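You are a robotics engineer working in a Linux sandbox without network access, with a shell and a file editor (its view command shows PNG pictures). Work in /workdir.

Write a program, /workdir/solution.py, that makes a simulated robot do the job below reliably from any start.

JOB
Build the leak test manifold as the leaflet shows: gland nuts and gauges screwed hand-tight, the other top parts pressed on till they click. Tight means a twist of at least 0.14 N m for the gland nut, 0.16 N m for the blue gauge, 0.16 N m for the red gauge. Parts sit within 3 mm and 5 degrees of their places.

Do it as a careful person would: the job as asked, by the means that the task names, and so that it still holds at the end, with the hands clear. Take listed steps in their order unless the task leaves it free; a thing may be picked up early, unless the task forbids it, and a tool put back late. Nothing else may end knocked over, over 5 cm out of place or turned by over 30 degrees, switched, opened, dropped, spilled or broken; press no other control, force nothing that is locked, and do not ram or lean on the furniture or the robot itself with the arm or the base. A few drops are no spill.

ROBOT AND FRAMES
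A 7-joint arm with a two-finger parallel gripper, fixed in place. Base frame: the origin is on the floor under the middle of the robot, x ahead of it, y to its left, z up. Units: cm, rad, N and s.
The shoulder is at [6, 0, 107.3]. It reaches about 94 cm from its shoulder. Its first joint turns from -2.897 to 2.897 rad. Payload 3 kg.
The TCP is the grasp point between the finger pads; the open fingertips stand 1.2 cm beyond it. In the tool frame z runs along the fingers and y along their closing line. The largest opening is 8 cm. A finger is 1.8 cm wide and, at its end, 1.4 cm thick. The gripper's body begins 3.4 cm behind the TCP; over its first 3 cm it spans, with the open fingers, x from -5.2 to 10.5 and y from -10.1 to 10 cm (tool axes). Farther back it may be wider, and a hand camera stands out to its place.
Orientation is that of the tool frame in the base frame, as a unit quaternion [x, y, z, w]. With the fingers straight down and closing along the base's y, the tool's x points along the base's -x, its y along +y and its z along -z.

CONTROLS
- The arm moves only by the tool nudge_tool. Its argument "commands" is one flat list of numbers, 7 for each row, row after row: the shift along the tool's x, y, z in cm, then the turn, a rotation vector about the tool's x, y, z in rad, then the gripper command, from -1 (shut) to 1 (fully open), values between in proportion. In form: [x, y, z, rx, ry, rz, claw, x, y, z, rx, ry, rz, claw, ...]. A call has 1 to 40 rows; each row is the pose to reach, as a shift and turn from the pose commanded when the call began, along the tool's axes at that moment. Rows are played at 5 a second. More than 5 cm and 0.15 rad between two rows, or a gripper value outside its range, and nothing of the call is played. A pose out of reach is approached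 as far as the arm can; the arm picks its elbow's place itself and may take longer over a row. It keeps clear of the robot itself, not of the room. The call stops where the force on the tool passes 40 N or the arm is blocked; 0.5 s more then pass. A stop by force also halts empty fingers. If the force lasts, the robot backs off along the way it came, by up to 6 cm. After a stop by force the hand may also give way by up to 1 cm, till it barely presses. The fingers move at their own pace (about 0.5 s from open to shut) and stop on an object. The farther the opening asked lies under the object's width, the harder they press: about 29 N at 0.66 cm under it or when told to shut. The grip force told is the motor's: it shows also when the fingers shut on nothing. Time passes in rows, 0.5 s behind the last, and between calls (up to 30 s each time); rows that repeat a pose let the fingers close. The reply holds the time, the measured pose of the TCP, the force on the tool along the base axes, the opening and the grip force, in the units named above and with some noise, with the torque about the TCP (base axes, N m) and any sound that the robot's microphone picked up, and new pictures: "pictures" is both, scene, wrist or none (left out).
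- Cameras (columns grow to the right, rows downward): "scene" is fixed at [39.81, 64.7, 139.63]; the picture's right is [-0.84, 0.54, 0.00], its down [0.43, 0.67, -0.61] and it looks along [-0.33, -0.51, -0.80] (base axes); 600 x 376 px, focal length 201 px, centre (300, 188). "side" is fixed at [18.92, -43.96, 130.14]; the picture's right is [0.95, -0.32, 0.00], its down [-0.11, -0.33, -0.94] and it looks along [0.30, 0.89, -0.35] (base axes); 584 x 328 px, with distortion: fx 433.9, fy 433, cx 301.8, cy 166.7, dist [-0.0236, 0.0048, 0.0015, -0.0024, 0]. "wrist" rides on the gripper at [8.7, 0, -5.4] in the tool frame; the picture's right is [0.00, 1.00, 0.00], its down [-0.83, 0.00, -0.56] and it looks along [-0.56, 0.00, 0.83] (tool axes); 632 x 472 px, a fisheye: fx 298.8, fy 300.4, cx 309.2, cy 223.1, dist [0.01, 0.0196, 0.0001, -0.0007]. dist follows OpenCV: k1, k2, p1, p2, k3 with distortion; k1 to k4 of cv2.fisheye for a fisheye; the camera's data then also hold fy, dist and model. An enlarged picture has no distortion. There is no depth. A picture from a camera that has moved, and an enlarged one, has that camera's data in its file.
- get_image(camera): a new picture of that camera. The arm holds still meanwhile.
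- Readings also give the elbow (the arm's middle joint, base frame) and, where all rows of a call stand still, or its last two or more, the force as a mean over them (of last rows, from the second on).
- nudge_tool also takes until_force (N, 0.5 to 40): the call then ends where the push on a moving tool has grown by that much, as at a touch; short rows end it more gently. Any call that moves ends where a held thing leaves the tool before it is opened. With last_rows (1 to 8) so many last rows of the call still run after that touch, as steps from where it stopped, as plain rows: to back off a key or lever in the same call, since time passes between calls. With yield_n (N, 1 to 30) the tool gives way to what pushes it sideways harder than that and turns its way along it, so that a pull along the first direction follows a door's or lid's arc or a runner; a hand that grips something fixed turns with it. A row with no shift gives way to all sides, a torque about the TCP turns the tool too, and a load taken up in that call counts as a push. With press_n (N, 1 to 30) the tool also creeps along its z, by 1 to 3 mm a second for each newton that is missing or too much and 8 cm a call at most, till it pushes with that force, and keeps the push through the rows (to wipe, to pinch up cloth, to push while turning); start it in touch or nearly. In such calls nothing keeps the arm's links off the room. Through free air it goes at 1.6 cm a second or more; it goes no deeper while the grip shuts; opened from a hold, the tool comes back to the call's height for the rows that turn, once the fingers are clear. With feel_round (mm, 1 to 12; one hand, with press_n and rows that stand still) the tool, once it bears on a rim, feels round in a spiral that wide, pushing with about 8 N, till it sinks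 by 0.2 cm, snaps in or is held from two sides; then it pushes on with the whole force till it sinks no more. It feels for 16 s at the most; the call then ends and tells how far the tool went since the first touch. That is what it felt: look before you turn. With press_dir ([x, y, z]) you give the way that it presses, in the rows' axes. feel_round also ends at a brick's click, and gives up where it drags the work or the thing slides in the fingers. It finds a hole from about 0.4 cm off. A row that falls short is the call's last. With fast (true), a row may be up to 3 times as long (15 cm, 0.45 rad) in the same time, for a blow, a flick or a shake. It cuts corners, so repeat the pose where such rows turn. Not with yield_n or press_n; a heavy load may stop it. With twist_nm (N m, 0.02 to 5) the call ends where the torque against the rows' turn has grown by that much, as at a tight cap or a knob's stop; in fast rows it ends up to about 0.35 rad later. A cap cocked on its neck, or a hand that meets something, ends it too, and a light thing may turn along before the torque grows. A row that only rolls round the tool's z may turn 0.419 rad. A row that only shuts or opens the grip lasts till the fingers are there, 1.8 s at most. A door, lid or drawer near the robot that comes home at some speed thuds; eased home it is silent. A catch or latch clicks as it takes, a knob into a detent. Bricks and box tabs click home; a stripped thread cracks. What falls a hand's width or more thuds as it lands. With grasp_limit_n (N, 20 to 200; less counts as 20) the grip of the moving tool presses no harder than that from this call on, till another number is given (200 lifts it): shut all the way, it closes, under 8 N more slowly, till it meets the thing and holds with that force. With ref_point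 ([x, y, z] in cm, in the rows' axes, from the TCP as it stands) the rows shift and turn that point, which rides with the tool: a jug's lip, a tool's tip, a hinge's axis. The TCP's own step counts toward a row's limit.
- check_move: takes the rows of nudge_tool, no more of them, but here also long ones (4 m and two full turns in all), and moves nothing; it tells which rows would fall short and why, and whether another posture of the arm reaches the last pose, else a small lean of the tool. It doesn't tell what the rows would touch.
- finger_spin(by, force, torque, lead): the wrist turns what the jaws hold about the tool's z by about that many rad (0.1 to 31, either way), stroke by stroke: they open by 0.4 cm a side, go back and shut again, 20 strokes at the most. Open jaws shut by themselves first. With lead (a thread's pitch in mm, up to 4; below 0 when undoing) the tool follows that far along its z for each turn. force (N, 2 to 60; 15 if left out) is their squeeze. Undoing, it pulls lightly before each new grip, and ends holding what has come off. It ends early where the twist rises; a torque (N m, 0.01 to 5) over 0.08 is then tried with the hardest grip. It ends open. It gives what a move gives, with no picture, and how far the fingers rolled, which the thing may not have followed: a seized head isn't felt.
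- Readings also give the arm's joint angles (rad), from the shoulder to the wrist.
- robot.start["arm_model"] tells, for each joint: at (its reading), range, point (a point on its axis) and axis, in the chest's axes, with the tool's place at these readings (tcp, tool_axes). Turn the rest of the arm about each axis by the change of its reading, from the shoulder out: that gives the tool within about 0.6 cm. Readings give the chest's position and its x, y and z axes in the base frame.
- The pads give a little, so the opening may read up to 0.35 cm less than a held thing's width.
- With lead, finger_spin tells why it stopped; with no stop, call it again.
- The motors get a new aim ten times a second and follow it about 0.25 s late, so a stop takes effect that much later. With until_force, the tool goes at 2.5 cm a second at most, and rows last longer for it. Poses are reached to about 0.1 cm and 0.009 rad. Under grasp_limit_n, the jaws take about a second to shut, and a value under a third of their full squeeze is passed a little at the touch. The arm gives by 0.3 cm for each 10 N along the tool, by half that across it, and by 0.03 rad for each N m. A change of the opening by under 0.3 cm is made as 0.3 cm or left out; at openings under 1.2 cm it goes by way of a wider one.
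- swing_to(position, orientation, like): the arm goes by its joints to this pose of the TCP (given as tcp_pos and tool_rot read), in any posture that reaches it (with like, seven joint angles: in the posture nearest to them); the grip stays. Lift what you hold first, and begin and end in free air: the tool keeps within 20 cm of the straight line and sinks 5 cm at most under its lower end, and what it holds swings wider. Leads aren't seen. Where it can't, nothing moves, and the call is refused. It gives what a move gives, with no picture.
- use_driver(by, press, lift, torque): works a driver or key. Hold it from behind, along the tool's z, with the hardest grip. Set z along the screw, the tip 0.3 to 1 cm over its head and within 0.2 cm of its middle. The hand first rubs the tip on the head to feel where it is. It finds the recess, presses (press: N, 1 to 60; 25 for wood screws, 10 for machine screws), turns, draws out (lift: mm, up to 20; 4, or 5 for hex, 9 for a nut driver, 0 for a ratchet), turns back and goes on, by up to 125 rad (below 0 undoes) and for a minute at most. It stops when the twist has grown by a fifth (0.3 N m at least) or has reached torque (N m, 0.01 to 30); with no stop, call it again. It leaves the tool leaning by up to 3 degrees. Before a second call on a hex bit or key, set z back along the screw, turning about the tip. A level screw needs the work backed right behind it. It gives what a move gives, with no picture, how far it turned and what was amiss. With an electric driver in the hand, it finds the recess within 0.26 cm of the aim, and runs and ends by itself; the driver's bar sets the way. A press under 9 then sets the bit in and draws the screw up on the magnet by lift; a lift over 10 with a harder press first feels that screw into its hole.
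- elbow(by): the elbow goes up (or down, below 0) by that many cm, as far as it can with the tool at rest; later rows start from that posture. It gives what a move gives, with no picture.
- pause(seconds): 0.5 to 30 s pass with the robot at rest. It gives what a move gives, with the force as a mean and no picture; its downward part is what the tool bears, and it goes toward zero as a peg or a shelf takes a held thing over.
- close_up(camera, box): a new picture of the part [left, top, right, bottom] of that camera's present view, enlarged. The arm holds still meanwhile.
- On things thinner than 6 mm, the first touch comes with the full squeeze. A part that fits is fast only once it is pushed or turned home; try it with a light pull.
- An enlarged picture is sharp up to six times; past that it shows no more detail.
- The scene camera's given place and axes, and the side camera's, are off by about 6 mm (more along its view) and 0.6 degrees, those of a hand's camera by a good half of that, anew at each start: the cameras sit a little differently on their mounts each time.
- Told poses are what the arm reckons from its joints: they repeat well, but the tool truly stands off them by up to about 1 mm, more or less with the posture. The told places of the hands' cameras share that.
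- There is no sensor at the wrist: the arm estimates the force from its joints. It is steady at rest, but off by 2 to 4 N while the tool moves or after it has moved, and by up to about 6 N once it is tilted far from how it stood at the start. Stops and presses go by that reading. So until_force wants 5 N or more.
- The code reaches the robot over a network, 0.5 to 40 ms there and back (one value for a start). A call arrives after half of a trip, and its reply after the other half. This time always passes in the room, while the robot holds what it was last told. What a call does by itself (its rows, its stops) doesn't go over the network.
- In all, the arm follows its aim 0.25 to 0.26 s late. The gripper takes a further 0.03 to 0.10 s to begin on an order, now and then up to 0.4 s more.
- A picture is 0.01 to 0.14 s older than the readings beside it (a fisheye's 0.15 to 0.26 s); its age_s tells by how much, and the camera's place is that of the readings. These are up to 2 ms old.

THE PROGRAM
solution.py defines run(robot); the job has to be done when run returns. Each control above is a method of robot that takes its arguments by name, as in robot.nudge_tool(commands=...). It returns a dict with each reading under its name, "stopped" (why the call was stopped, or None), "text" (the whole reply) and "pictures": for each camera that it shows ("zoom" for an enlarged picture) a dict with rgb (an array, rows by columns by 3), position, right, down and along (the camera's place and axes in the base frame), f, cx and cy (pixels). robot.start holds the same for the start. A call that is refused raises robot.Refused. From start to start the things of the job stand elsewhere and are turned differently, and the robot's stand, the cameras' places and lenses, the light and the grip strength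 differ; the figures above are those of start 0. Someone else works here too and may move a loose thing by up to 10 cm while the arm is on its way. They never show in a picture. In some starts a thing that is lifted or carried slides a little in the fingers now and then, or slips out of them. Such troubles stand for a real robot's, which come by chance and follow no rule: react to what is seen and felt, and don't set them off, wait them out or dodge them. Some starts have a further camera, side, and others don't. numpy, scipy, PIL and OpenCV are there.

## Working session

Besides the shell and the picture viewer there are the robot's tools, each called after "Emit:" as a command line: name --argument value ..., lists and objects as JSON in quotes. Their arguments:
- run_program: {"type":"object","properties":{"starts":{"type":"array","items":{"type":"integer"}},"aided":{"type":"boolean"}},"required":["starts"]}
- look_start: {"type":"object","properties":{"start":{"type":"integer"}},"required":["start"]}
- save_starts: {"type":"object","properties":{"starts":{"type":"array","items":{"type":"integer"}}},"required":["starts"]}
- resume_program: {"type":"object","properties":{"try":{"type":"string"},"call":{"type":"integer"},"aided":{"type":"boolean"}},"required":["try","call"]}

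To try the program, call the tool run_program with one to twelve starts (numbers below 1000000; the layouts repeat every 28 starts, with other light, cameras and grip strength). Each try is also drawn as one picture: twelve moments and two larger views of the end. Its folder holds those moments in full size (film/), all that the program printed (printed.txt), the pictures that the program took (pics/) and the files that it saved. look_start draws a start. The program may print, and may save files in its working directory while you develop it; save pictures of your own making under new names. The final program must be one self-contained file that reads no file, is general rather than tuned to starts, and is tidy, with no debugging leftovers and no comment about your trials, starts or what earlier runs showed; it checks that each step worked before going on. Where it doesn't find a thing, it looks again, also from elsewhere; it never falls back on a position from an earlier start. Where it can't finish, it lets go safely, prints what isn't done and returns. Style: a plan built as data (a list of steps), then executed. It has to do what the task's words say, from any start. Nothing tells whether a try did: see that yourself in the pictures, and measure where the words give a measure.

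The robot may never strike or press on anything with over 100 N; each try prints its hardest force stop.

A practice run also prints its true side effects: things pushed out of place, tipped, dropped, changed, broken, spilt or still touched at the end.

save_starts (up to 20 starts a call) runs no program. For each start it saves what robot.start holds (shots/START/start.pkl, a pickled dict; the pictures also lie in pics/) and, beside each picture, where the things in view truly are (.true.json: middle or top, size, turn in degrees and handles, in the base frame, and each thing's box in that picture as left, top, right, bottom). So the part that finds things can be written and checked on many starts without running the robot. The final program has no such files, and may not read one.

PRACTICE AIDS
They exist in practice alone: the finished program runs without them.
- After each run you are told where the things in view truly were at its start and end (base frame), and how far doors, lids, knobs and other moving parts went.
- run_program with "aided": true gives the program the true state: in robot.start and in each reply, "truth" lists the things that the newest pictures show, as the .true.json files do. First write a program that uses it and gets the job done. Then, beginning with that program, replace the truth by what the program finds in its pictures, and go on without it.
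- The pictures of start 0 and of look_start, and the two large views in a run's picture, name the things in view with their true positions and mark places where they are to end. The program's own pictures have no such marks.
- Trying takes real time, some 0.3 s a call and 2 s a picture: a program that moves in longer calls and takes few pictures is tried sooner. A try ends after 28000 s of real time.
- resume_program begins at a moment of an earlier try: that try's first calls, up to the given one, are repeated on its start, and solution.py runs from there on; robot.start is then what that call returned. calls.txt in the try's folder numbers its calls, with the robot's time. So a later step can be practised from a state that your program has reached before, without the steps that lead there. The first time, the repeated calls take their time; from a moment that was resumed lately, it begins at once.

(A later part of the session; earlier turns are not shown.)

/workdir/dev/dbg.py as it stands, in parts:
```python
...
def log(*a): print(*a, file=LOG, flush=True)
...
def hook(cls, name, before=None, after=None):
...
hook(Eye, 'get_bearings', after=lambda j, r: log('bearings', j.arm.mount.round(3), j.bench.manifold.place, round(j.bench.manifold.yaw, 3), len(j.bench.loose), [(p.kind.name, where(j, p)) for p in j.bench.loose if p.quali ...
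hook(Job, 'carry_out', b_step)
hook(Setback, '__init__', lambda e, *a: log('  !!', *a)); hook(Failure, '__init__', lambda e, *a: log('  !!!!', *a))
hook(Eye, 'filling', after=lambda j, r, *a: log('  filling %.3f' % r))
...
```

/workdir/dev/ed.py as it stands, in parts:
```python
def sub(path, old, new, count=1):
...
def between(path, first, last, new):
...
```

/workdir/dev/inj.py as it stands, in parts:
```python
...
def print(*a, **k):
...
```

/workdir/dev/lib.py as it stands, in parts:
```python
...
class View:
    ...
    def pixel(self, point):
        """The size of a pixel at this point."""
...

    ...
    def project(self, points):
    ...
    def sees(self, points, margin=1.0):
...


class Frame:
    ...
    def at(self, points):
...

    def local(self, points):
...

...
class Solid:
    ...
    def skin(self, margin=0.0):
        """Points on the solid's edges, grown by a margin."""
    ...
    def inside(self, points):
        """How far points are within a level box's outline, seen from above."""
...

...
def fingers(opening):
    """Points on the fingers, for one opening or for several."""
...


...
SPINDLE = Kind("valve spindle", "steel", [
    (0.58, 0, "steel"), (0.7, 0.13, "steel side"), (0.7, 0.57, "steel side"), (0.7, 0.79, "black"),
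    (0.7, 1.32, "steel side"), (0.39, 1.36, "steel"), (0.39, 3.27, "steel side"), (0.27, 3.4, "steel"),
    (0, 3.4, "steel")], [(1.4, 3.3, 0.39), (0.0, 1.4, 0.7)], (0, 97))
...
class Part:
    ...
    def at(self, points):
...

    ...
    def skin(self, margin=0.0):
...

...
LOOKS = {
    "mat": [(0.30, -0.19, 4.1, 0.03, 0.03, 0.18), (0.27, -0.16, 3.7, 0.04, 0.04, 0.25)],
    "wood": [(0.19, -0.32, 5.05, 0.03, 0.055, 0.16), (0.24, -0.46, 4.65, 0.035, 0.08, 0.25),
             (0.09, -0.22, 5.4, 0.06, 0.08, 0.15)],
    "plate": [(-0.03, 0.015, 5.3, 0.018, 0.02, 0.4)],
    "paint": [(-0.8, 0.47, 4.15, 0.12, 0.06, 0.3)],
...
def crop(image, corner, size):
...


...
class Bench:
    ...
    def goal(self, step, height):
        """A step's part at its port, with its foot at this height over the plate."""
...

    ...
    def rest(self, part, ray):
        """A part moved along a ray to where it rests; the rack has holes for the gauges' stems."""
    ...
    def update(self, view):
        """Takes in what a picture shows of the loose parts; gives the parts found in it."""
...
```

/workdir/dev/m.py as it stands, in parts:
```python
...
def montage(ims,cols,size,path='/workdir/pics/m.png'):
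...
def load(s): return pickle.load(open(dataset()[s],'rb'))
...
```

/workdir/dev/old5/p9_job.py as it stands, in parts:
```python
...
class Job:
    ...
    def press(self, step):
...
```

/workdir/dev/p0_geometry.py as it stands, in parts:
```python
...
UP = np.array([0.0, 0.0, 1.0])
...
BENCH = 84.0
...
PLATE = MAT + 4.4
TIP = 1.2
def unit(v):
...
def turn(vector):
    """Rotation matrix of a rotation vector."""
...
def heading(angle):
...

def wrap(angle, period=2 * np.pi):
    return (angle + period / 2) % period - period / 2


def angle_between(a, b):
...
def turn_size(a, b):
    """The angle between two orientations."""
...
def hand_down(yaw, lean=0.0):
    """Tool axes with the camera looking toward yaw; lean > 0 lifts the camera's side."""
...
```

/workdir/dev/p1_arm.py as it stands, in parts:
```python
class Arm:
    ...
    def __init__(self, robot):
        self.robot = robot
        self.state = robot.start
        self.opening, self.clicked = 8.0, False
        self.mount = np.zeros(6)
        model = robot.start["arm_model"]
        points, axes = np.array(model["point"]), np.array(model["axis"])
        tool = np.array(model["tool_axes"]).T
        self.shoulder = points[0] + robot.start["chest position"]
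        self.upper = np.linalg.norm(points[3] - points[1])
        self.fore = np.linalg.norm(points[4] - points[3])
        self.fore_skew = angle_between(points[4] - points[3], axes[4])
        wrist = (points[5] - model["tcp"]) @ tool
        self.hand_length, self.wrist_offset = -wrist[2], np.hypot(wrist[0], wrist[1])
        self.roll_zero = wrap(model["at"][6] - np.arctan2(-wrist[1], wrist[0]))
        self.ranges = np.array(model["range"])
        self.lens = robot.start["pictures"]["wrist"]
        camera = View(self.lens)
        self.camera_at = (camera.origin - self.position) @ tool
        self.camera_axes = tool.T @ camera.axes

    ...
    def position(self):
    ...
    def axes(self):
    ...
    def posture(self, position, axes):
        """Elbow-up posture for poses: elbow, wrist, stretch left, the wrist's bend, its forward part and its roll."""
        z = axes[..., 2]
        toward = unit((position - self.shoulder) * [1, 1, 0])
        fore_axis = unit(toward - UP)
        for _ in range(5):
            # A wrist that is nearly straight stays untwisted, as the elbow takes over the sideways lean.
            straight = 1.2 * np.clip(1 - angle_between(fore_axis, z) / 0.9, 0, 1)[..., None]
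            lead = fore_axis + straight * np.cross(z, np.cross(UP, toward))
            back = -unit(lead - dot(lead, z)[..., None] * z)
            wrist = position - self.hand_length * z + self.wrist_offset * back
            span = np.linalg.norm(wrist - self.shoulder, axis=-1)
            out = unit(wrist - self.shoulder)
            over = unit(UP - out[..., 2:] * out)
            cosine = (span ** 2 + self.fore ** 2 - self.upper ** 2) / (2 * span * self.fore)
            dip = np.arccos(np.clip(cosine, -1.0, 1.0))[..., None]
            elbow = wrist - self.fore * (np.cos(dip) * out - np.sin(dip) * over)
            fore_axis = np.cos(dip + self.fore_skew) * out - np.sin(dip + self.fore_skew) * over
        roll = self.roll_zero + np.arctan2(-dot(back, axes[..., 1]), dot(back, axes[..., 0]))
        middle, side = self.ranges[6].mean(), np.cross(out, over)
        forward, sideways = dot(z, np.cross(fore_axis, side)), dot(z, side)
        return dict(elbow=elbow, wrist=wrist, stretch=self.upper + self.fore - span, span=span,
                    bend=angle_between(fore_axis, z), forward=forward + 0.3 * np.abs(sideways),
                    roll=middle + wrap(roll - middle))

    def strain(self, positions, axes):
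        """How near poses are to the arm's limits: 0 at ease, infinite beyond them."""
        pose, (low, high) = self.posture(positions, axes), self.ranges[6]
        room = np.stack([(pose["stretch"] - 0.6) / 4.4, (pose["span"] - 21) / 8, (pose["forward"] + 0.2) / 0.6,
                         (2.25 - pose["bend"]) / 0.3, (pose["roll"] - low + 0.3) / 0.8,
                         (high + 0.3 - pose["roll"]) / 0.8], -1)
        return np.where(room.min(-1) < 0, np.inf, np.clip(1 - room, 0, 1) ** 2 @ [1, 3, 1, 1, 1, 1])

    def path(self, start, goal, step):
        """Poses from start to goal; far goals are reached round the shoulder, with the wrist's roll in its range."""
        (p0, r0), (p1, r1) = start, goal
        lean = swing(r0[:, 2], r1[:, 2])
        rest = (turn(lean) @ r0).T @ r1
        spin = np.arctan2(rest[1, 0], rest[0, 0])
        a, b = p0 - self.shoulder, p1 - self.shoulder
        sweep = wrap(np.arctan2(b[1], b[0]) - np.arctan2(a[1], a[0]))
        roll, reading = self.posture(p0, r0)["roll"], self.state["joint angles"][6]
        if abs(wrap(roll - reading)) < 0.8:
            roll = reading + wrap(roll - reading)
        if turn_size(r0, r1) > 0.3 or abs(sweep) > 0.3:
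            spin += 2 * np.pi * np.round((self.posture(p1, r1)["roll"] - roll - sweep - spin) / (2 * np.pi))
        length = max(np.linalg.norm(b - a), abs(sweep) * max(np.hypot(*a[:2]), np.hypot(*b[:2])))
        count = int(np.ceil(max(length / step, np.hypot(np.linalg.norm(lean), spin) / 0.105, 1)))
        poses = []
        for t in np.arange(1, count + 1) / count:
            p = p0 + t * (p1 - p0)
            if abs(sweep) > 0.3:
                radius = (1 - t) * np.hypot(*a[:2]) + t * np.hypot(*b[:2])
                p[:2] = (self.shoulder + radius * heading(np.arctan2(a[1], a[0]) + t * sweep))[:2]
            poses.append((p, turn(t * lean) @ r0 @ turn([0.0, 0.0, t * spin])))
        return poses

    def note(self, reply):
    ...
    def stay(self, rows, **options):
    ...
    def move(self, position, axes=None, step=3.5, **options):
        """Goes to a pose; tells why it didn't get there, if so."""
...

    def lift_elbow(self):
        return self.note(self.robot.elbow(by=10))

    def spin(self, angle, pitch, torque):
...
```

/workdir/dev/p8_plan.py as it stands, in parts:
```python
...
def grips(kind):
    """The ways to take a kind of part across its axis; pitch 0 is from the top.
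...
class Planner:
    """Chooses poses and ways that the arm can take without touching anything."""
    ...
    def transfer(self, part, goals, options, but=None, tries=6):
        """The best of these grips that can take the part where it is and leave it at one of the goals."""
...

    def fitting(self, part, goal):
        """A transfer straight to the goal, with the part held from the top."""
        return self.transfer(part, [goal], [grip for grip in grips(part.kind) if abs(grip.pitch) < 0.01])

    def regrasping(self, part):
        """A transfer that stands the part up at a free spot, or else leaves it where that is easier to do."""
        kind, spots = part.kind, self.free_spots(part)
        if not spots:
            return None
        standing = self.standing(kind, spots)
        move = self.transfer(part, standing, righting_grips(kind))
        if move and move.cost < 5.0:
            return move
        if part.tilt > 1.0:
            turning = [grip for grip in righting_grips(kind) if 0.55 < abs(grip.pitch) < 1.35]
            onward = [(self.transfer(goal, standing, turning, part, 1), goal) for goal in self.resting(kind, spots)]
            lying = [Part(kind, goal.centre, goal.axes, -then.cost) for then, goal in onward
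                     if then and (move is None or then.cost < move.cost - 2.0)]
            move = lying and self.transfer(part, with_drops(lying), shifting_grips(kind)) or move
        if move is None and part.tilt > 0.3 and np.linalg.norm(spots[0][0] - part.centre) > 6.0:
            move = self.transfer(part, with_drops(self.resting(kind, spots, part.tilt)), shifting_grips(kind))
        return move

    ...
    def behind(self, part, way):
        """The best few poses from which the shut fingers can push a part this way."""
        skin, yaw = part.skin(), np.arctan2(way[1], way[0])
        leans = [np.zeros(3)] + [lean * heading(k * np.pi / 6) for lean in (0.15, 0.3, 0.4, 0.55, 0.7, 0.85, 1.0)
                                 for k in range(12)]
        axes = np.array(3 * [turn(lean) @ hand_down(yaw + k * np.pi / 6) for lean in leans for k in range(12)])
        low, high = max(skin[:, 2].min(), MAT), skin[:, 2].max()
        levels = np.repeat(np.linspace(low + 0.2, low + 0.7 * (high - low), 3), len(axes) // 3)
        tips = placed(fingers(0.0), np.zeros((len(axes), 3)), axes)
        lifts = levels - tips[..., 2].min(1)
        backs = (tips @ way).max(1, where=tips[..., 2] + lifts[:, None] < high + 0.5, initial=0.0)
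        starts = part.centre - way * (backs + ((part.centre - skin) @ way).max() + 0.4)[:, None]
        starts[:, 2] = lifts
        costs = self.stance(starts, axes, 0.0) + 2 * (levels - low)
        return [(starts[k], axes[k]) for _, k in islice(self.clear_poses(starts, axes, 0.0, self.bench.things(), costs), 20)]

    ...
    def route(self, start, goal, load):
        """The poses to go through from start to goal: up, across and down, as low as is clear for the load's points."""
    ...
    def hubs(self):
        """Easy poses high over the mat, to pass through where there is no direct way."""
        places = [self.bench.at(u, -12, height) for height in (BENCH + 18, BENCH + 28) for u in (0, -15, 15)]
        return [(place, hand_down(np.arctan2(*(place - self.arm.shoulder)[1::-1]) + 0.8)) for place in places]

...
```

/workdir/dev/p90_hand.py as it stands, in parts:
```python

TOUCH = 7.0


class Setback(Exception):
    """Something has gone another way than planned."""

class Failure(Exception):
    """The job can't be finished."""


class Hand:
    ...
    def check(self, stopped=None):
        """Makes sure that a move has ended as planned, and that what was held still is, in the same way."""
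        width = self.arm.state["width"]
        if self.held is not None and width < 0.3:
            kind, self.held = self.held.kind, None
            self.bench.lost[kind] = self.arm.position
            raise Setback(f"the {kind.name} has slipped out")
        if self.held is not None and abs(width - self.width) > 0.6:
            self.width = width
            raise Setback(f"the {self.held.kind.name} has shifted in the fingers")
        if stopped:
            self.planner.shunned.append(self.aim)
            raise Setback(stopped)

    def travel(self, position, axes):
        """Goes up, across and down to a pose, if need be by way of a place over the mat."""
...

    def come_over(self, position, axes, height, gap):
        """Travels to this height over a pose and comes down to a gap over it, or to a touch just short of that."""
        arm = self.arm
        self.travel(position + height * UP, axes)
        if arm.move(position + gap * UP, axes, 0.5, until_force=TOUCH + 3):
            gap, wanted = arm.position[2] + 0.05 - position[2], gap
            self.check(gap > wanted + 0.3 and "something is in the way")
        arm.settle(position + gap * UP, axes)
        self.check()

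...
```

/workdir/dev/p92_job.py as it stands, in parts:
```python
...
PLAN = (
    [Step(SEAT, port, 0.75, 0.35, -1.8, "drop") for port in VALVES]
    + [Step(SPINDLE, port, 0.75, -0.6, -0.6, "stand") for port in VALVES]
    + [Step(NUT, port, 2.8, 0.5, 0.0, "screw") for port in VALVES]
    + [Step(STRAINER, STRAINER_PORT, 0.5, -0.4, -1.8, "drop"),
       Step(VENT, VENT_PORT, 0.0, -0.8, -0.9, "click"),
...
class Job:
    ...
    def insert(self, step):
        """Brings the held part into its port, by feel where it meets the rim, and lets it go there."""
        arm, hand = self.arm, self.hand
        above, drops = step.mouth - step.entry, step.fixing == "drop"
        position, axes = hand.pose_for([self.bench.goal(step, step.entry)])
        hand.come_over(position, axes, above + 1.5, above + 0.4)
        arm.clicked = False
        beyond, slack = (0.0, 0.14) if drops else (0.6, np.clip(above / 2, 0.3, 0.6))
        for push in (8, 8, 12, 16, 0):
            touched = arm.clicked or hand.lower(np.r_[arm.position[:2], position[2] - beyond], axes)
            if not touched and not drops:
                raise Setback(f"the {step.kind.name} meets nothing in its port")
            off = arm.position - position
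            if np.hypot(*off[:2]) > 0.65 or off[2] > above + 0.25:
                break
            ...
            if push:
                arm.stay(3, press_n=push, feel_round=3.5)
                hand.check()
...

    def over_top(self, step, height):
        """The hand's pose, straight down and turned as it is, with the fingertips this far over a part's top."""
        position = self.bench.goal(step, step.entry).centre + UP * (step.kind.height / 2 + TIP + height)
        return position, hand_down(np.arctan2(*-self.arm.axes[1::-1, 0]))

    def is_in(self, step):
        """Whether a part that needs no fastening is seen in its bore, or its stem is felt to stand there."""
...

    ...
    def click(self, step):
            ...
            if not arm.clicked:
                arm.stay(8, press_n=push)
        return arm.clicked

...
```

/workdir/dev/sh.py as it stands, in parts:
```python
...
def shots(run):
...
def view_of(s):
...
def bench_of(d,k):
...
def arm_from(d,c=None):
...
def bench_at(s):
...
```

```bash
cd /workdir; cp -r dev/old7 /tmp/old7_backup 2>/dev/null; mkdir -p dev/old8; cp dev/p[0-9]*.py dev/dbg.py dev/old8/
cat dev/ed.py; grep -n "^==\|!!" runs/029_start51/log.txt | tail -32; cat dev/inj.py; python3 - <<'E'
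import pickle
d=pickle.load(open('/workdir/runs/029_start51/shots.pkl','rb'))
print(d['start']['arm_model'])
E
```

```text
def sub(path, old, new, count=1):
    path = '/workdir/dev/' + path
    s = open(path).read(); assert old in s, (path, old); open(path, 'w').write(s.replace(old, new, count))
def between(path, first, last, new):
    path = '/workdir/dev/' + path
    s = open(path).read(); a = s.index(first); b = s.index(last, a) if last else len(s); open(path, 'w').write(s[:a] + new + s[b:])
508:  !! no way to take the blue gauge
542:  !! the blue gauge has slipped out
611:  !! no way to take the blue gauge
677:  !! no way to take the blue gauge
743:  !! no way to take the blue gauge
753:  !! the blue gauge has slipped out
821:  !! no way to take the blue gauge
822:  !!!! there were too many setbacks
824:== 13 red gauge call 1470 clock 2607.8 real 2188
836:== 14 blue coupler call 1491 clock 2722.1 real 2274
901:  !! no way to take the blue coupler
908:  !! the blue coupler has shifted in the fingers
970:  !! the blue coupler has shifted in the fingers
973:  !! the blue coupler has slipped out
1042:  !! the blue coupler has slipped out
1063:  !! the blue coupler has shifted in the fingers
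1134:  !! no way to take the blue coupler
1144:  !! the blue coupler has shifted in the fingers
1180:  !! the blue coupler has shifted in the fingers
1250:  !! no way to take the blue coupler
1251:  !!!! there were too many setbacks
1253:== 15 red coupler call 2208 clock 4065.8 real 3238
1271:  !! the red coupler has slipped out
1285:  !! the red coupler has slipped out
1304:  !! the red coupler has shifted in the fingers
1325:== 16 blue handwheel call 2323 clock 4253.8 real 3384
1334:  !! the blue handwheel has slipped out
1342:  !! the fingers have missed the blue handwheel
1348:  !! the fingers have missed the blue handwheel
1367:== 17 yellow handwheel call 2398 clock 4400.4 real 3495
1382:== 18 red handwheel call 2424 clock 4438.7 real 3523
1391:  !! the red handwheel has slipped out


# ---- dev only: opens the jaws at random points of a carry, to exercise the recovery
RATE = 0.22
RNG = np.random.default_rng()
INJ = dict(leg=None, n=0, pending=None)
_travel = Hand.travel
def travel(self, position, axes):
    INJ['leg'] = None
    if self.held is not None and INJ['pending'] is None and RNG.random() < RATE:
        INJ['leg'] = RNG.choice([0, 1, 1, 1, 2]); INJ['n'] = 0
    try: return _travel(self, position, axes)
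    finally: INJ['leg'] = None
Hand.travel = travel
_play = Arm.play
def play(self, poses, **options):
    if INJ['leg'] is None: return _play(self, poses, **options)
    INJ['n'] += 1
    if INJ['n'] <= INJ['leg']: return _play(self, poses, **options)
    INJ['leg'] = None; hand = JOB[0].hand
    k = RNG.integers(max(len(poses) - 1, 1)); poses = (list(poses) + [poses[-1]] * 2)[:k + 2]
    p0, r0 = self.position, self.axes
    rows = [[*((p - p0) @ r0), *Rotation.from_matrix(r0.T @ r).as_rotvec(), -1 if i < k else min(hand.width + 2.0, 8) / 4 - 1] for i, (p, r) in enumerate(poses)]
    self.note(self.robot.nudge_tool(commands=np.ravel(rows).tolist()))
    part = hand.held.carried(*poses[k]); b = hand.bench
    log('  DROP %s at %s height %.1f tilt %d' % (part.kind.name, b.manifold.local(part.centre)[:2].round(1), part.skin()[:, 2].min() - MAT, np.degrees(part.tilt)), self.state.get('heard', ''))
    self.set_jaws(0.0); INJ['pending'] = part
    return 'the held thing left the tool'
Arm.play = play
def b_pick2(hand, part, m):
    p = INJ['pending']
    if p is not None and p.kind is part.kind:
        log('  LANDED %s at %s z %.1f tilt %d went %.1f' % (part.kind.name, hand.bench.manifold.local(part.centre)[:2].round(1), part.centre[2], np.degrees(part.tilt), np.hypot(*(part.centre - p.centre)[:2])))
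        INJ['pending'] = None
hook(Hand, 'pick', b_pick2)
_carry = Job.carry_out
def carry_out(self, step):
    INJ['pending'] = None
    try: _carry(self, step)
    except Failure as f:
        print('FAILED', step.kind.name, f); log('FAILED', step.kind.name, f); self.finish(); self.bench.steps.remove(step); self.bench.lost.pop(step.kind, None)
        if step.kind in (SEAT, SPINDLE, NUT): raise
Job.carry_out = carry_out
_print = print
def print(*a, **k):
    if not str(a[0]).startswith('Setback'): _print(*a, **k)
{'at': [0.83584, -0.14678, 0.00227, 1.98252, 0.00035, 1.30516, 0.83846], 'range': [[-2.86234, 2.86234], [-1.72788, 1.72788], [-2.86234, 2.86234], [0.10472, 3.03687], [-2.86234, 2.86234], [-0.57596, 3.12414], [-3.64774, 2.07694]], 'point': [[6.0, 0.0, 0.0], [6.0, 0.0, 0.0], [2.9, -3.43, 31.26], [8.36, 2.64, 32.47], [34.59, 31.8, 30.37], [34.59, 31.8, 30.37], [40.48, 38.34, 19.68]], 'axis': [[0.0, 0.0, 1.0], [-0.7419, 0.6705, 0.0], [-0.098, -0.1085, 0.9893], [-0.7434, 0.6688, -0.0003], [0.6456, 0.7174, -0.2619], [-0.7433, 0.6689, 0.0001], [0.0004, 0.0006, -1.0]], 'slides': [False, False, False, False, False, False, False], 'tcp': [40.49, 38.35, 9.68], 'tool_axes': [[-1.0, 0.0004, -0.0004], [0.0004, 1.0, 0.0006], [0.0004, 0.0006, -1.0]]}
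```

```bash
cd /workdir/dev; cat > /tmp/e.py <<'E'
import sys; sys.path.insert(0,'/workdir/dev')
from ed import *
sub('p1_arm.py','''        """How near poses are to the arm's limits: 0 at ease, infinite beyond them."""
        pose, (low, high) = self.posture(positions, axes), self.ranges[6]
        room = np.stack([(pose["stretch"] - 0.6) / 4.4, (pose["span"] - 21) / 8, (pose["forward"] + 0.2) / 0.6,
''','''        """How near poses are to the arm's limits, also on the way up from them: 0 at ease, infinite beyond them."""
        pose, (low, high) = self.posture(positions, axes), self.ranges[6]
        lifted = pose["wrist"] + np.maximum(PLATE + 9 - positions[..., 2:], 0) * UP
        stretch = np.minimum(pose["stretch"] - 0.6, self.length - np.linalg.norm(lifted - self.shoulder, axis=-1) - 0.35)
        room = np.stack([stretch / 4.4, (pose["span"] - 21) / 8, (pose["forward"] + 0.2) / 0.6,
''')
sub('p1_arm.py','''stretch=self.upper + self.fore - span''','''stretch=self.length - span''')
sub('p1_arm.py','''        self.fore_skew = angle''','''        self.length = self.upper + self.fore
        self.fore_skew = angle''')
sub('p1_arm.py','''    def path(self, start''','''    def reaching(self, tips, axes):
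        """The pose with the fingertips here and these axes, leant toward the shoulder as far as the reach asks."""
        pivot = unit(np.cross(tips - self.shoulder, UP))
        leant = np.array([turn(lean * pivot) @ axes for lean in np.arange(0.0, 0.5, 0.005)])
        positions = tips - TIP * leant[:, :, 2]
        least = np.argmax(self.posture(positions, leant)["stretch"] > 0.45)
        return positions[least], leant[least]

    def path(self, start''')
sub('p1_arm.py','''    def lift_elbow(self):
        return self.note(self.robot.elbow(by=10))
''','''    def press(self, rows, force, **options):
        """Pushes straight down, however the hand leans."""
        return self.stay(rows, press_n=force, press_dir=(-UP @ self.axes).tolist(), **options)

    def lift_elbow(self):
        return self.note(self.robot.elbow(by=10))

    def unwind(self, position, axes):
        """Swings to a pose in the posture with the first joint turned toward it."""
        like = [bearing(position - self.shoulder), 0.0, 0.0, *self.state["joint angles"][3:]]
        orientation = Rotation.from_matrix(axes).as_quat()
        return self.note(self.robot.swing_to(position=position.tolist(), orientation=orientation.tolist(), like=like))
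''')
sub('p0_geometry.py','''def wrap(''','''def bearing(vector):
    return np.arctan2(vector[1], vector[0])


def wrap(''')
sub('p1_arm.py','''sweep = wrap(np.arctan2(b[1], b[0]) - np.arctan2(a[1], a[0]))''','''sweep = wrap(bearing(b) - bearing(a))''')
sub('p1_arm.py','''heading(np.arctan2(a[1], a[0]) + t * sweep)''','''heading(bearing(a) + t * sweep)''')
sub('p1_arm.py','''spin = np.arctan2(rest[1, 0], rest[0, 0])''','''spin = bearing(rest[:, 0])''')
sub('p8_plan.py','''np.arctan2(way[1], way[0])''','''bearing(way)''')
sub('p8_plan.py','''hand_down(np.arctan2(*(place - self.arm.shoulder)[1::-1]) + 0.8)''','''hand_down(bearing(place - self.arm.shoulder) + 0.8)''')
between('p8_plan.py','    def fitting(','    def regrasping','''    def fitting(self, part, goal):
        """A transfer straight to the goal, with the part held from the top, or nearly so if the goal is far off."""
        far = self.arm.posture(np.r_[goal.centre[:2], PLATE + 9], hand_down(0.0))["stretch"] < 0.6
        return self.transfer(part, [goal], [grip for grip in grips(part.kind) if abs(grip.pitch) < (0.4 if far else 0.01)])

''')
between('p92_job.py','''        position = self.bench.goal(step, step.entry).centre + UP * (step.kind.height / 2 + TIP''','    def is_in','''        tips = self.bench.goal(step, step.entry).centre + UP * (step.kind.height / 2 + height)
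        return self.arm.reaching(tips, hand_down(bearing(-self.arm.axes[:, 0])))

''')
sub('p92_job.py','''"""The hand's pose, straight down and turned as it is, with''','''"""The hand's pose, upright and turned as it is, with''')
sub('p92_job.py','''arm.stay(3, press_n=push, feel_round=3.5)''','''arm.press(3, push, feel_round=3.5)''')
sub('p92_job.py','''arm.stay(8, press_n=push)''','''arm.press(8, push)''')
between('p90_hand.py','    def travel(','    def come_over','''    def travel(self, position, axes):
        """Goes to a pose. An arm that has wound itself round at the shoulder is first set right, high over the bench."""
        arm, toward = self.arm, bearing(self.arm.position - self.arm.shoulder)
        if abs(arm.state["joint angles"][0] - toward) > 1.6:
            high = np.r_[(arm.shoulder + UPRIGHT * heading(toward))[:2], BENCH + 36], hand_down(toward + 0.8)
            with suppress(Blocked):
                self.go(*high)
            if arm.position[2] > BENCH + 24:
                self.check(arm.unwind(*high))
        self.go(position, axes)

    def go(self, position, axes):
        """Goes up, across and down to a pose, if need be by way of a place over the mat."""
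        arm, planner, self.aim = self.arm, self.planner, (position, axes)
        load = fingers(arm.opening) if self.held is None else np.vstack([fingers(self.width), self.held.skin()])
        here = arm.position, arm.axes
        legs = planner.route(here, self.aim, load)
        for hub in [] if legs else planner.hubs():
            first, second = planner.route(here, hub, load), planner.route(hub, self.aim, load)
            if first and second:
                legs = first + second
                break
        self.check(not legs and "no free way for the arm")
        for p, r in legs:
            if np.linalg.norm(p - arm.position) > 0.3 or turn_size(r, arm.axes) > 0.02:
                self.check(arm.move(p, r))
        if arm.state["elbow"][2] < arm.posture(position, axes)["elbow"][2] - 4.0:
            self.check(arm.lift_elbow())

''')
sub('p90_hand.py','''class Failure(''','''class Blocked(Setback):
    """The arm hasn't got where it was to go."""


class Failure(''')
sub('p90_hand.py','''            raise Setback(stopped)''','''            raise Blocked(stopped)''')
sub('p90_hand.py','''TOUCH = 7.0
''','''TOUCH = 7.0
# With the hand this far out, the upper arm stands upright, and the shoulder can turn without moving the rest.
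UPRIGHT = 56.0
''')
sub('dbg.py','''hook(Job, 'carry_out', b_step)''','''hook(Job, 'carry_out', b_step)
hook(Arm, 'unwind', lambda a, p, r: log('  unwind from', a.position, np.array(a.state['joint angles']), 'to', p), lambda a, r, *x: log('  unwound', r, a.position, np.array(a.state['joint angles'])))''')
E
python3 /tmp/e.py; cd ..; dev/build.sh dev/dbg.py; grep -n "^== 1[123]" runs/029_start51/log.txt; sed -n 112,122p runs/029_start36/log.txt | cut -c1-200
cat > dev/t58.py <<'E'
from sh import *
d=shots('029_start51')
for k in (12,14):
    b,c=bench_of(d,k); arm=arm_from(d,c); pl=Planner(arm,b); step=PLAN[k]
    part=[p for p in b.loose if p.kind is step.kind][0]
    m=pl.fitting(part,b.goal(step,step.entry)); print(step.kind.name,part.tilt,m and (np.degrees(m.grip.pitch),m.cost))
    tips=b.goal(step,step.entry).centre+UP*(step.kind.height/2-0.8)
    print(angle_between(arm.reaching(tips,hand_down(0))[1][:,2],-UP))
E
cd dev; python3 t58.py
```

```text
285:== 11 sight ring call 535 clock 1126.1 real 1066
301:== 12 blue gauge call 565 clock 1166.8 real 1102
824:== 13 red gauge call 1470 clock 2607.8 real 2188
  scan [34.  -6.9] [] []
  inspect valve spindle None at [33.2 -6.9] z84.64 tilt 96 q0.15  None
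  scan [33.2 -6.9] [] []
  inspect valve spindle None at [33.2 -7.1] z84.65 tilt 96 q0.13  None
  scan [33.2 -7.1] [] []
  scan [  0. -13.] 13.0 0.0 [] []
  scan [0. 5.] 13.0 0.0 [] []
  scan [ 22. -13.] 13.0 0.0 [('valve spindle', 1)] []
  scan [22.  5.] 13.0 0.0 [] []
     #248 nudge [54.63, 48.32, 111.82] F [-0.3, 0.9, 0.2] w 2.0  {'out of reach, ': 'row 3 (row 3: joint 1 at its end (1 is at the shoulder); short by 1.3 cm and 0.105 rad)'}
     #249 nudge [54.55, 48.32, 111.84] F [0.2, -0.2, 0.3] w 2.0  {'out of reach, ': 'row 1 (row 1: joint 1 at its end (1 is at the shoulder); short by 1.2 cm and 0.105 rad)'}
blue gauge 0.007494657688635388 (np.float64(-5.0), np.float64(1.2584201706795954))
0.03499999999999951
blue coupler 1.6311860812959034 None
0.16000000000000011
```

```bash
cd /workdir/dev; cat m.py; cat > t59.py <<'E'
from sh import *
import glob,os,sys
# all close looks at spindles lying on the wood
ims=[]
for r in sorted(glob.glob('/workdir/runs/02[6-9]_start*')):
    if not os.path.exists(r+'/shots.pkl'): continue
    d=pickle.load(open(r+'/shots.pkl','rb'))
    for i,s in enumerate(d['shots']):
        if s['bench'] is None or 'inspect' not in s['by'] : continue
        b=bench_at(s)
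        for p in b.loose:
            if b.mat.inside(p.centre)<0 and b.rack.inside(p.centre)<0:
                v=view_of(s)
                if v.sees(p.centre,60):
                    print(os.path.basename(r),i,s['step'],p.kind.name,b.manifold.local(p.centre).round(1),round(p.quality,2),int(np.degrees(p.tilt)))
E
python3 t59.py | awk '{print}' | head -90
```

```text
import cv2,numpy as np
def montage(ims,cols,size,path='/workdir/pics/m.png'):
    if isinstance(size,int): size=(size,size)
    ims=[cv2.resize(np.ascontiguousarray(i[...,::-1] if i.ndim==3 else np.dstack([i]*3)),size,interpolation=cv2.INTER_AREA) for i in ims]
    ims+=[ims[0]*0]*(-len(ims)%cols)
    cv2.imwrite(path,np.vstack([np.hstack(ims[k:k+cols]) for k in range(0,len(ims),cols)]))
import pickle,glob,re
def dataset():
    out={}
    for f in sorted(glob.glob('/workdir/runs/01[5-7]_start*/data.pkl')): out[int(re.search(r'start(\d+)',f).group(1))]=f
    return dict(sorted(out.items()))
def load(s): return pickle.load(open(dataset()[s],'rb'))
def draw(view,points,im=None,col=(0,255,0),r=1.):
    im=np.ascontiguousarray(view.rgb.copy()) if im is None else im
    for u in view.project(np.reshape(points,(-1,3))):
        if np.abs(u).max()<3000: cv2.circle(im,tuple((u*16).round().astype(int).tolist()),int(16*r),col,-1,cv2.LINE_AA,4)
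    return im
def arm_of(s):
    import lib
    class R: start=pickle.load(open(f'/workdir/shots/{s}/start.pkl','rb'))
    return lib.Arm(R)
def tool_of(a,pic):
    R=np.array([pic[k] for k in ('right','down','along')]).T@a.camera_axes.T
    return np.array(pic['position'])-R@a.camera_at,R
026_start10 34 2 valve spindle [33.9  8.  -4. ] 0.2 98
026_start10 39 2 valve seat [32.8  8.  -3.9] 0.34 90
026_start11 23 8 gland nut [-30.2 -18.4  -3.9] 0.68 6
026_start12 14 2 gauze strainer [  4.1 -25.   -3.7] 0.33 89
026_start12 14 2 sight ring [  6.8 -26.   -3.9] 0.24 179
026_start12 14 2 gauze strainer [ 11.4 -25.4  -3.7] 0.2 89
026_start12 14 2 valve spindle [  9.  -26.5  -4. ] 0.13 96
026_start12 15 2 gauze strainer [  8.7 -27.1  -3.7] 0.48 89
026_start12 15 2 gauze strainer [ 12.8 -27.1  -3.7] 0.46 90
026_start12 15 2 gauze strainer [  3.4 -27.   -3.7] 0.42 90
026_start12 15 2 gauze strainer [ 10.4 -27.1  -3.7] 0.36 89
026_start12 15 2 valve spindle [ 11.4 -28.6  -4. ] 0.3 96
026_start12 15 2 sight ring [  6.1 -27.9  -3.9] 0.23 179
026_start12 15 2 valve spindle [  9.6 -28.5  -4. ] 0.21 96
026_start12 16 2 gauze strainer [ 12.5 -28.3  -3.7] 0.35 90
026_start12 16 2 sight ring [ 21.8 -28.3  -2.9] 0.23 90
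026_start12 16 2 sight ring [ 18.4 -27.1  -3.9] 0.15 179
026_start12 17 2 gauze strainer [  4.9 -27.3  -3.7] 0.51 89
026_start12 17 2 gauze strainer [  3.4 -27.   -3.7] 0.42 90
026_start12 17 2 gauze strainer [  4.1 -25.   -3.7] 0.33 89
026_start12 17 2 gauze strainer [ -4.1 -25.2  -3.7] 0.21 90
026_start12 17 2 gland nut [  7.2 -26.   -3.3] 0.17 90
026_start12 17 2 sight ring [ -1.5 -26.   -3.9] 0.17 179
026_start12 17 2 sight ring [  1.6 -26.   -3.9] 0.16 179
026_start12 18 2 gauze strainer [  1.7 -27.5  -3.7] 0.42 89
026_start12 18 2 gauze strainer [  3.9 -27.5  -3.7] 0.39 90
026_start12 18 2 gauze strainer [  6.7 -27.7  -3.7] 0.26 90
026_start12 18 2 sight ring [ -1.  -28.1  -2.9] 0.22 89
026_start12 18 2 gauze strainer [ -4.4 -27.1  -3.7] 0.21 90
026_start12 18 2 gauze strainer [  4.1 -25.   -3.7] 0.12 89
026_start12 19 2 gauze strainer [  2.3 -27.3  -3.7] 0.4 89
026_start12 19 2 gauze strainer [ -5.1 -27.3  -3.7] 0.37 90
026_start12 19 2 sight ring [ -2.2 -27.9  -2.9] 0.22 89
026_start12 19 2 gauze strainer [  0.3 -27.6  -3.7] 0.17 89
026_start13 28 12 blue gauge [31.3 -9.  -2.7] 0.66 46
026_start5 21 5 valve seat [32.5 -8.6 -3.9] 0.12 90
026_start5 22 5 valve spindle [33.2 -8.6 -4. ] 0.46 95
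026_start8 18 5 valve spindle [32.4 -7.1 -2.9] 0.32 0
026_start8 20 5 valve spindle [33.1 -7.1 -4. ] 0.41 96
026_start8 36 12 blue gauge [22.1 11.9 -2. ] 0.69 89
026_start8 41 14 blue coupler [-12.3 -22.4  -3.2] 0.5 89
026_start9 29 13 red gauge [32.1  3.5 -2. ] 0.7 89
026_start9 30 13 red gauge [34.   3.6 -2. ] 0.38 90
026_start9 31 13 red gauge [32.   3.6 -2. ] 0.75 89
027_start10 21 5 valve spindle [33.8  7.9 -4. ] 0.23 98
027_start10 23 5 valve spindle [33.2  7.9 -4. ] 0.35 96
027_start10 25 5 valve spindle [33.2  8.  -4. ] 0.41 96
027_start10 34 10 safety vent [18.9 12.5 -3.7] 0.77 87
027_start10 35 10 safety vent [17.1 10.3 -3.9] 0.48 89
027_start14 32 13 red gauge [28. 12. -2.] 0.72 90
027_start15 39 17 yellow handwheel [ -5.2 -23.1  -3.6] 0.57 2
027_start16 24 9 gauze strainer [-30.7  -1.7  -3.5] 0.21 0
027_start17 28 12 blue gauge [31.8  2.6 -2. ] 0.7 89
027_start18 14 2 valve seat [ 5.4  9.7 -4. ] 0.48 6
027_start18 38 18 red handwheel [  9.5 -22.7  -3.4] 0.75 0
027_start5 20 5 valve seat [32.2 -8.8 -3.9] 0.12 90
027_start5 21 5 valve spindle [33.2 -8.7 -4. ] 0.45 95
028_start20 42 8 gland nut [-30.3  -9.4  -3.9] 0.78 6
028_start20 46 10 safety vent [32.1  4.6 -3.9] 0.58 89
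028_start20 67 13 red gauge [ 7.  13.8 -2.4] 0.47 176
028_start20 68 13 red gauge [ 4.3 12.8 -2.4] 0.61 179
028_start20 69 13 red gauge [ 1.8 12.3 -2.5] 0.61 179
028_start20 70 13 red gauge [-0.6 11.8 -2.4] 0.64 178
028_start20 71 13 red gauge [-3.  11.5 -2.3] 0.56 178
028_start20 72 13 red gauge [-4.3 11.3 -2.4] 0.62 179
028_start20 73 13 red gauge [-5.6 11.3 -2.4] 0.65 179
028_start20 74 13 red gauge [-7.2 12.1 -2.4] 0.78 178
028_start20 76 13 red gauge [-6.8 12.  -2.4] 0.66 178
028_start20 79 13 red gauge [-6.9 12.  -2.4] 0.71 178
028_start20 80 13 red gauge [-6.3 10.9 -2.7] 0.41 46
028_start20 81 13 red gauge [-6.9 12.3 -2.4] 0.48 177
028_start20 83 13 red gauge [-6.8 12.1 -2.4] 0.62 179
028_start20 85 13 red gauge [-6.6 12.2 -2.4] 0.51 178
028_start20 88 13 red gauge [-6.8 12.  -2.4] 0.67 178
028_start20 90 13 red gauge [-6.8 12.1 -2.4] 0.61 179
028_start20 92 13 red gauge [-6.6 12.1 -2.4] 0.5 178
028_start20 94 13 red gauge [-6.8 12.  -2.4] 0.83 178
028_start20 95 13 blue coupler [-11.  -22.7  -3.2] 0.63 87
028_start20 96 13 red gauge [-6.7 12.  -2.4] 0.68 178
028_start20 98 13 red gauge [-6.9 12.4 -2.4] 0.44 177
028_start20 100 13 red gauge [-6.8 12.  -2.4] 0.65 179
028_start20 102 13 red gauge [-6.7 12.1 -2.4] 0.62 179
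028_start20 104 13 red gauge [-6.6 12.3 -2.4] 0.43 178
028_start20 106 13 red gauge [-6.9 12.1 -2.4] 0.79 179
028_start20 108 13 red gauge [-6.7 12.1 -2.4] 0.67 178
028_start20 110 13 red gauge [-6.9 12.3 -2.4] 0.5 179
028_start20 112 13 red gauge [-6.8 12.1 -2.4] 0.62 179
028_start20 114 13 red gauge [-6.6 12.1 -2.4] 0.51 179
028_start20 116 13 red gauge [-6.8 12.1 -2.4] 0.82 178
028_start20 118 13 red gauge [-6.9 12.3 -2.4] 0.51 179
```

```bash
cd /workdir/dev; cat > t60.py <<'E'
from sh import *
import glob,os,sys
# all looks at spindles lying on the wood -> wood.pkl
out=[]
for r,uv in (('026_start5',(33.2,-8.6)),('027_start5',(33.2,-8.7)),('026_start8',(33.1,-7.1)),('029_start36',(33.1,-7.0)),('026_start10',(33.2,8)),('027_start10',(33.2,8))):
    d=shots(r); first=next(s for s in d['shots'] if s['bench']); 
    for i,s in enumerate(d['shots']):
        b=bench_at(s if s['bench'] else first); s=dict(s,bench=s['bench'] or first['bench'],mount=first['mount'])
        v=view_of(s); c=b.at(*uv,BENCH+.6)
        if 'pick' in s['by'] or s['step']>5: continue
        if v.sees(c,2/v.pixel(c)): out.append((r,i,s,c)); print(r,i,s['step'],s['by'][-3:],'%.3f'%v.pixel(c))
pickle.dump(out,open('wood.pkl','wb'))
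ims=[]
for r,i,s,c in out:
    v=view_of(s); h=int(3/v.pixel(c)); im=crop(v.rgb,np.round(v.project(c))-h,2*h); im=cv2.resize(im,(180,180),interpolation=cv2.INTER_CUBIC); cv2.putText(im,'%s %d'%(r[1:3]+r[9:],i),(2,12),0,.45,(255,255,255)); ims.append(im)
montage(ims,8,180)
E
rm -f ../pics/m.png; python3 t60.py | wc -l
```

```text
40
```

View /workdir/pics/m.png

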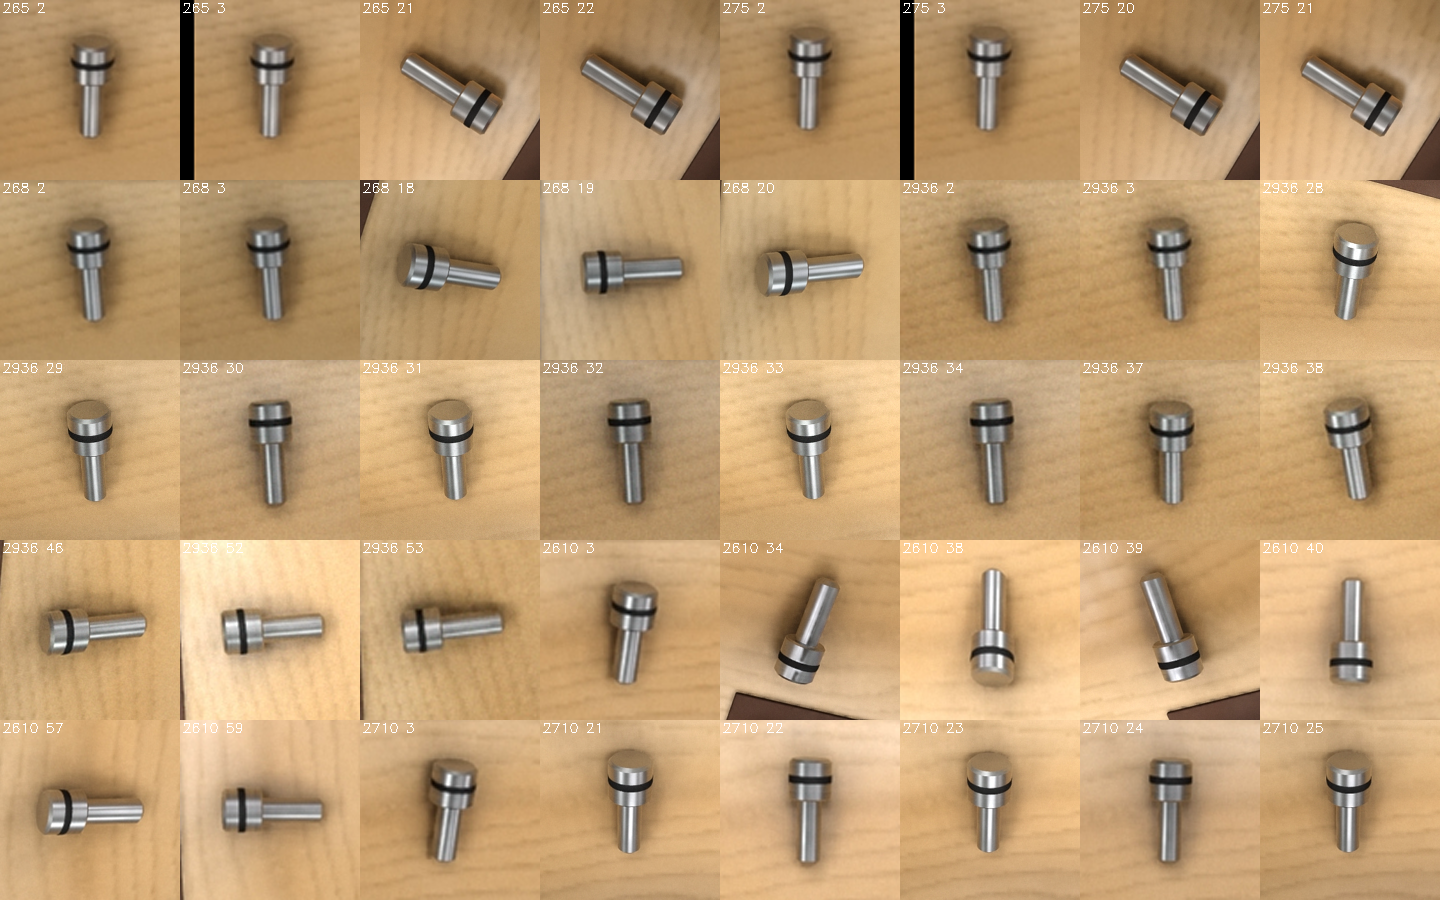

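```bash
cd /workdir/dev; cat > t61.py <<'E'
from sh import *
import lib,sys
W=pickle.load(open('wood.pkl','rb'))
var=sys.argv[1]
if 'f' in var: SPINDLE.materials[0]='steel side'
if 'w' in var: LOOKS['steel side'].append((0.17,-0.26,4.65,0.05,0.07,0.3))
if 'v' in var: LOOKS['steel side'].append((0.13,-0.18,4.5,0.05,0.06,0.3))
res=[]
for r,i,s,c in W:
    b=bench_at(s); v=view_of(s); b.lost={}; b.loose=[]
    f=b.update(v); n=[p for p in f if np.linalg.norm(p.centre-c)<2.5]
    res.append(' '.join('%s:%d:%.2f'%(p.kind.name.split()[-1][:4],np.degrees(p.tilt),p.quality) for p in n) or '-')
print(var,' | '.join('%s %d %s'%(r[1:3]+r[9:],i,x) for (r,i,s,c),x in zip(W,res)))
E
(python3 t61.py 0 > /tmp/a0; python3 t61.py fw > /tmp/a2) & (python3 t61.py f > /tmp/a1; python3 t61.py fv > /tmp/a3); wait; cat /tmp/a0 /tmp/a1 /tmp/a2 /tmp/a3
```

```text
Traceback (most recent call last):
  File "/workdir/dev/t61.py", line 11, in <module>
    f=b.update(v); n=[p for p in f if np.linalg.norm(p.centre-c)<2.5]
  File "/workdir/dev/lib.py", line 1091, in update
    beside, astray = Evidence(view, MAT, self.round_parts, self.rest), [goal.kind for goal in self.astray()]
                     ~~~~~~~~^^^^^^^^^^^^^^^^^^^^^^^^^^^^^^^^^^^^^^^^
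  File "/workdir/dev/lib.py", line 877, in __init__
    blind, backgrounds = surroundings(self.view)
                         ~~~~~~~~~~~~^^^^^^^^^^^
  File "/workdir/dev/lib.py", line 1076, in round_parts
    return cover(view, known, 0.2) | (self.top.inside(ground) < 0.4), backgrounds
                                      ^^^^^^^^
AttributeError: 'Bench' object has no attribute 'top'
Traceback (most recent call last):
  File "/workdir/dev/t61.py", line 11, in <module>
    f=b.update(v); n=[p for p in f if np.linalg.norm(p.centre-c)<2.5]
  File "/workdir/dev/lib.py", line 1091, in update
    beside, astray = Evidence(view, MAT, self.round_parts, self.rest), [goal.kind for goal in self.astray()]
                     ~~~~~~~~^^^^^^^^^^^^^^^^^^^^^^^^^^^^^^^^^^^^^^^^
  File "/workdir/dev/lib.py", line 877, in __init__
    blind, backgrounds = surroundings(self.view)
                         ~~~~~~~~~~~~^^^^^^^^^^^
  File "/workdir/dev/lib.py", line 1076, in round_parts
    return cover(view, known, 0.2) | (self.top.inside(ground) < 0.4), backgrounds
                                      ^^^^^^^^
AttributeError: 'Bench' object has no attribute 'top'
Traceback (most recent call last):
  File "/workdir/dev/t61.py", line 11, in <module>
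    f=b.update(v); n=[p for p in f if np.linalg.norm(p.centre-c)<2.5]
  File "/workdir/dev/lib.py", line 1091, in update
    beside, astray = Evidence(view, MAT, self.round_parts, self.rest), [goal.kind for goal in self.astray()]
                     ~~~~~~~~^^^^^^^^^^^^^^^^^^^^^^^^^^^^^^^^^^^^^^^^
  File "/workdir/dev/lib.py", line 877, in __init__
    blind, backgrounds = surroundings(self.view)
                         ~~~~~~~~~~~~^^^^^^^^^^^
  File "/workdir/dev/lib.py", line 1076, in round_parts
    return cover(view, known, 0.2) | (self.top.inside(ground) < 0.4), backgrounds
                                      ^^^^^^^^
AttributeError: 'Bench' object has no attribute 'top'
Traceback (most recent call last):
  File "/workdir/dev/t61.py", line 11, in <module>
    f=b.update(v); n=[p for p in f if np.linalg.norm(p.centre-c)<2.5]
  File "/workdir/dev/lib.py", line 1091, in update
    beside, astray = Evidence(view, MAT, self.round_parts, self.rest), [goal.kind for goal in self.astray()]
                     ~~~~~~~~^^^^^^^^^^^^^^^^^^^^^^^^^^^^^^^^^^^^^^^^
  File "/workdir/dev/lib.py", line 877, in __init__
    blind, backgrounds = surroundings(self.view)
                         ~~~~~~~~~~~~^^^^^^^^^^^
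  File "/workdir/dev/lib.py", line 1076, in round_parts
    return cover(view, known, 0.2) | (self.top.inside(ground) < 0.4), backgrounds
                                      ^^^^^^^^
AttributeError: 'Bench' object has no attribute 'top'
```

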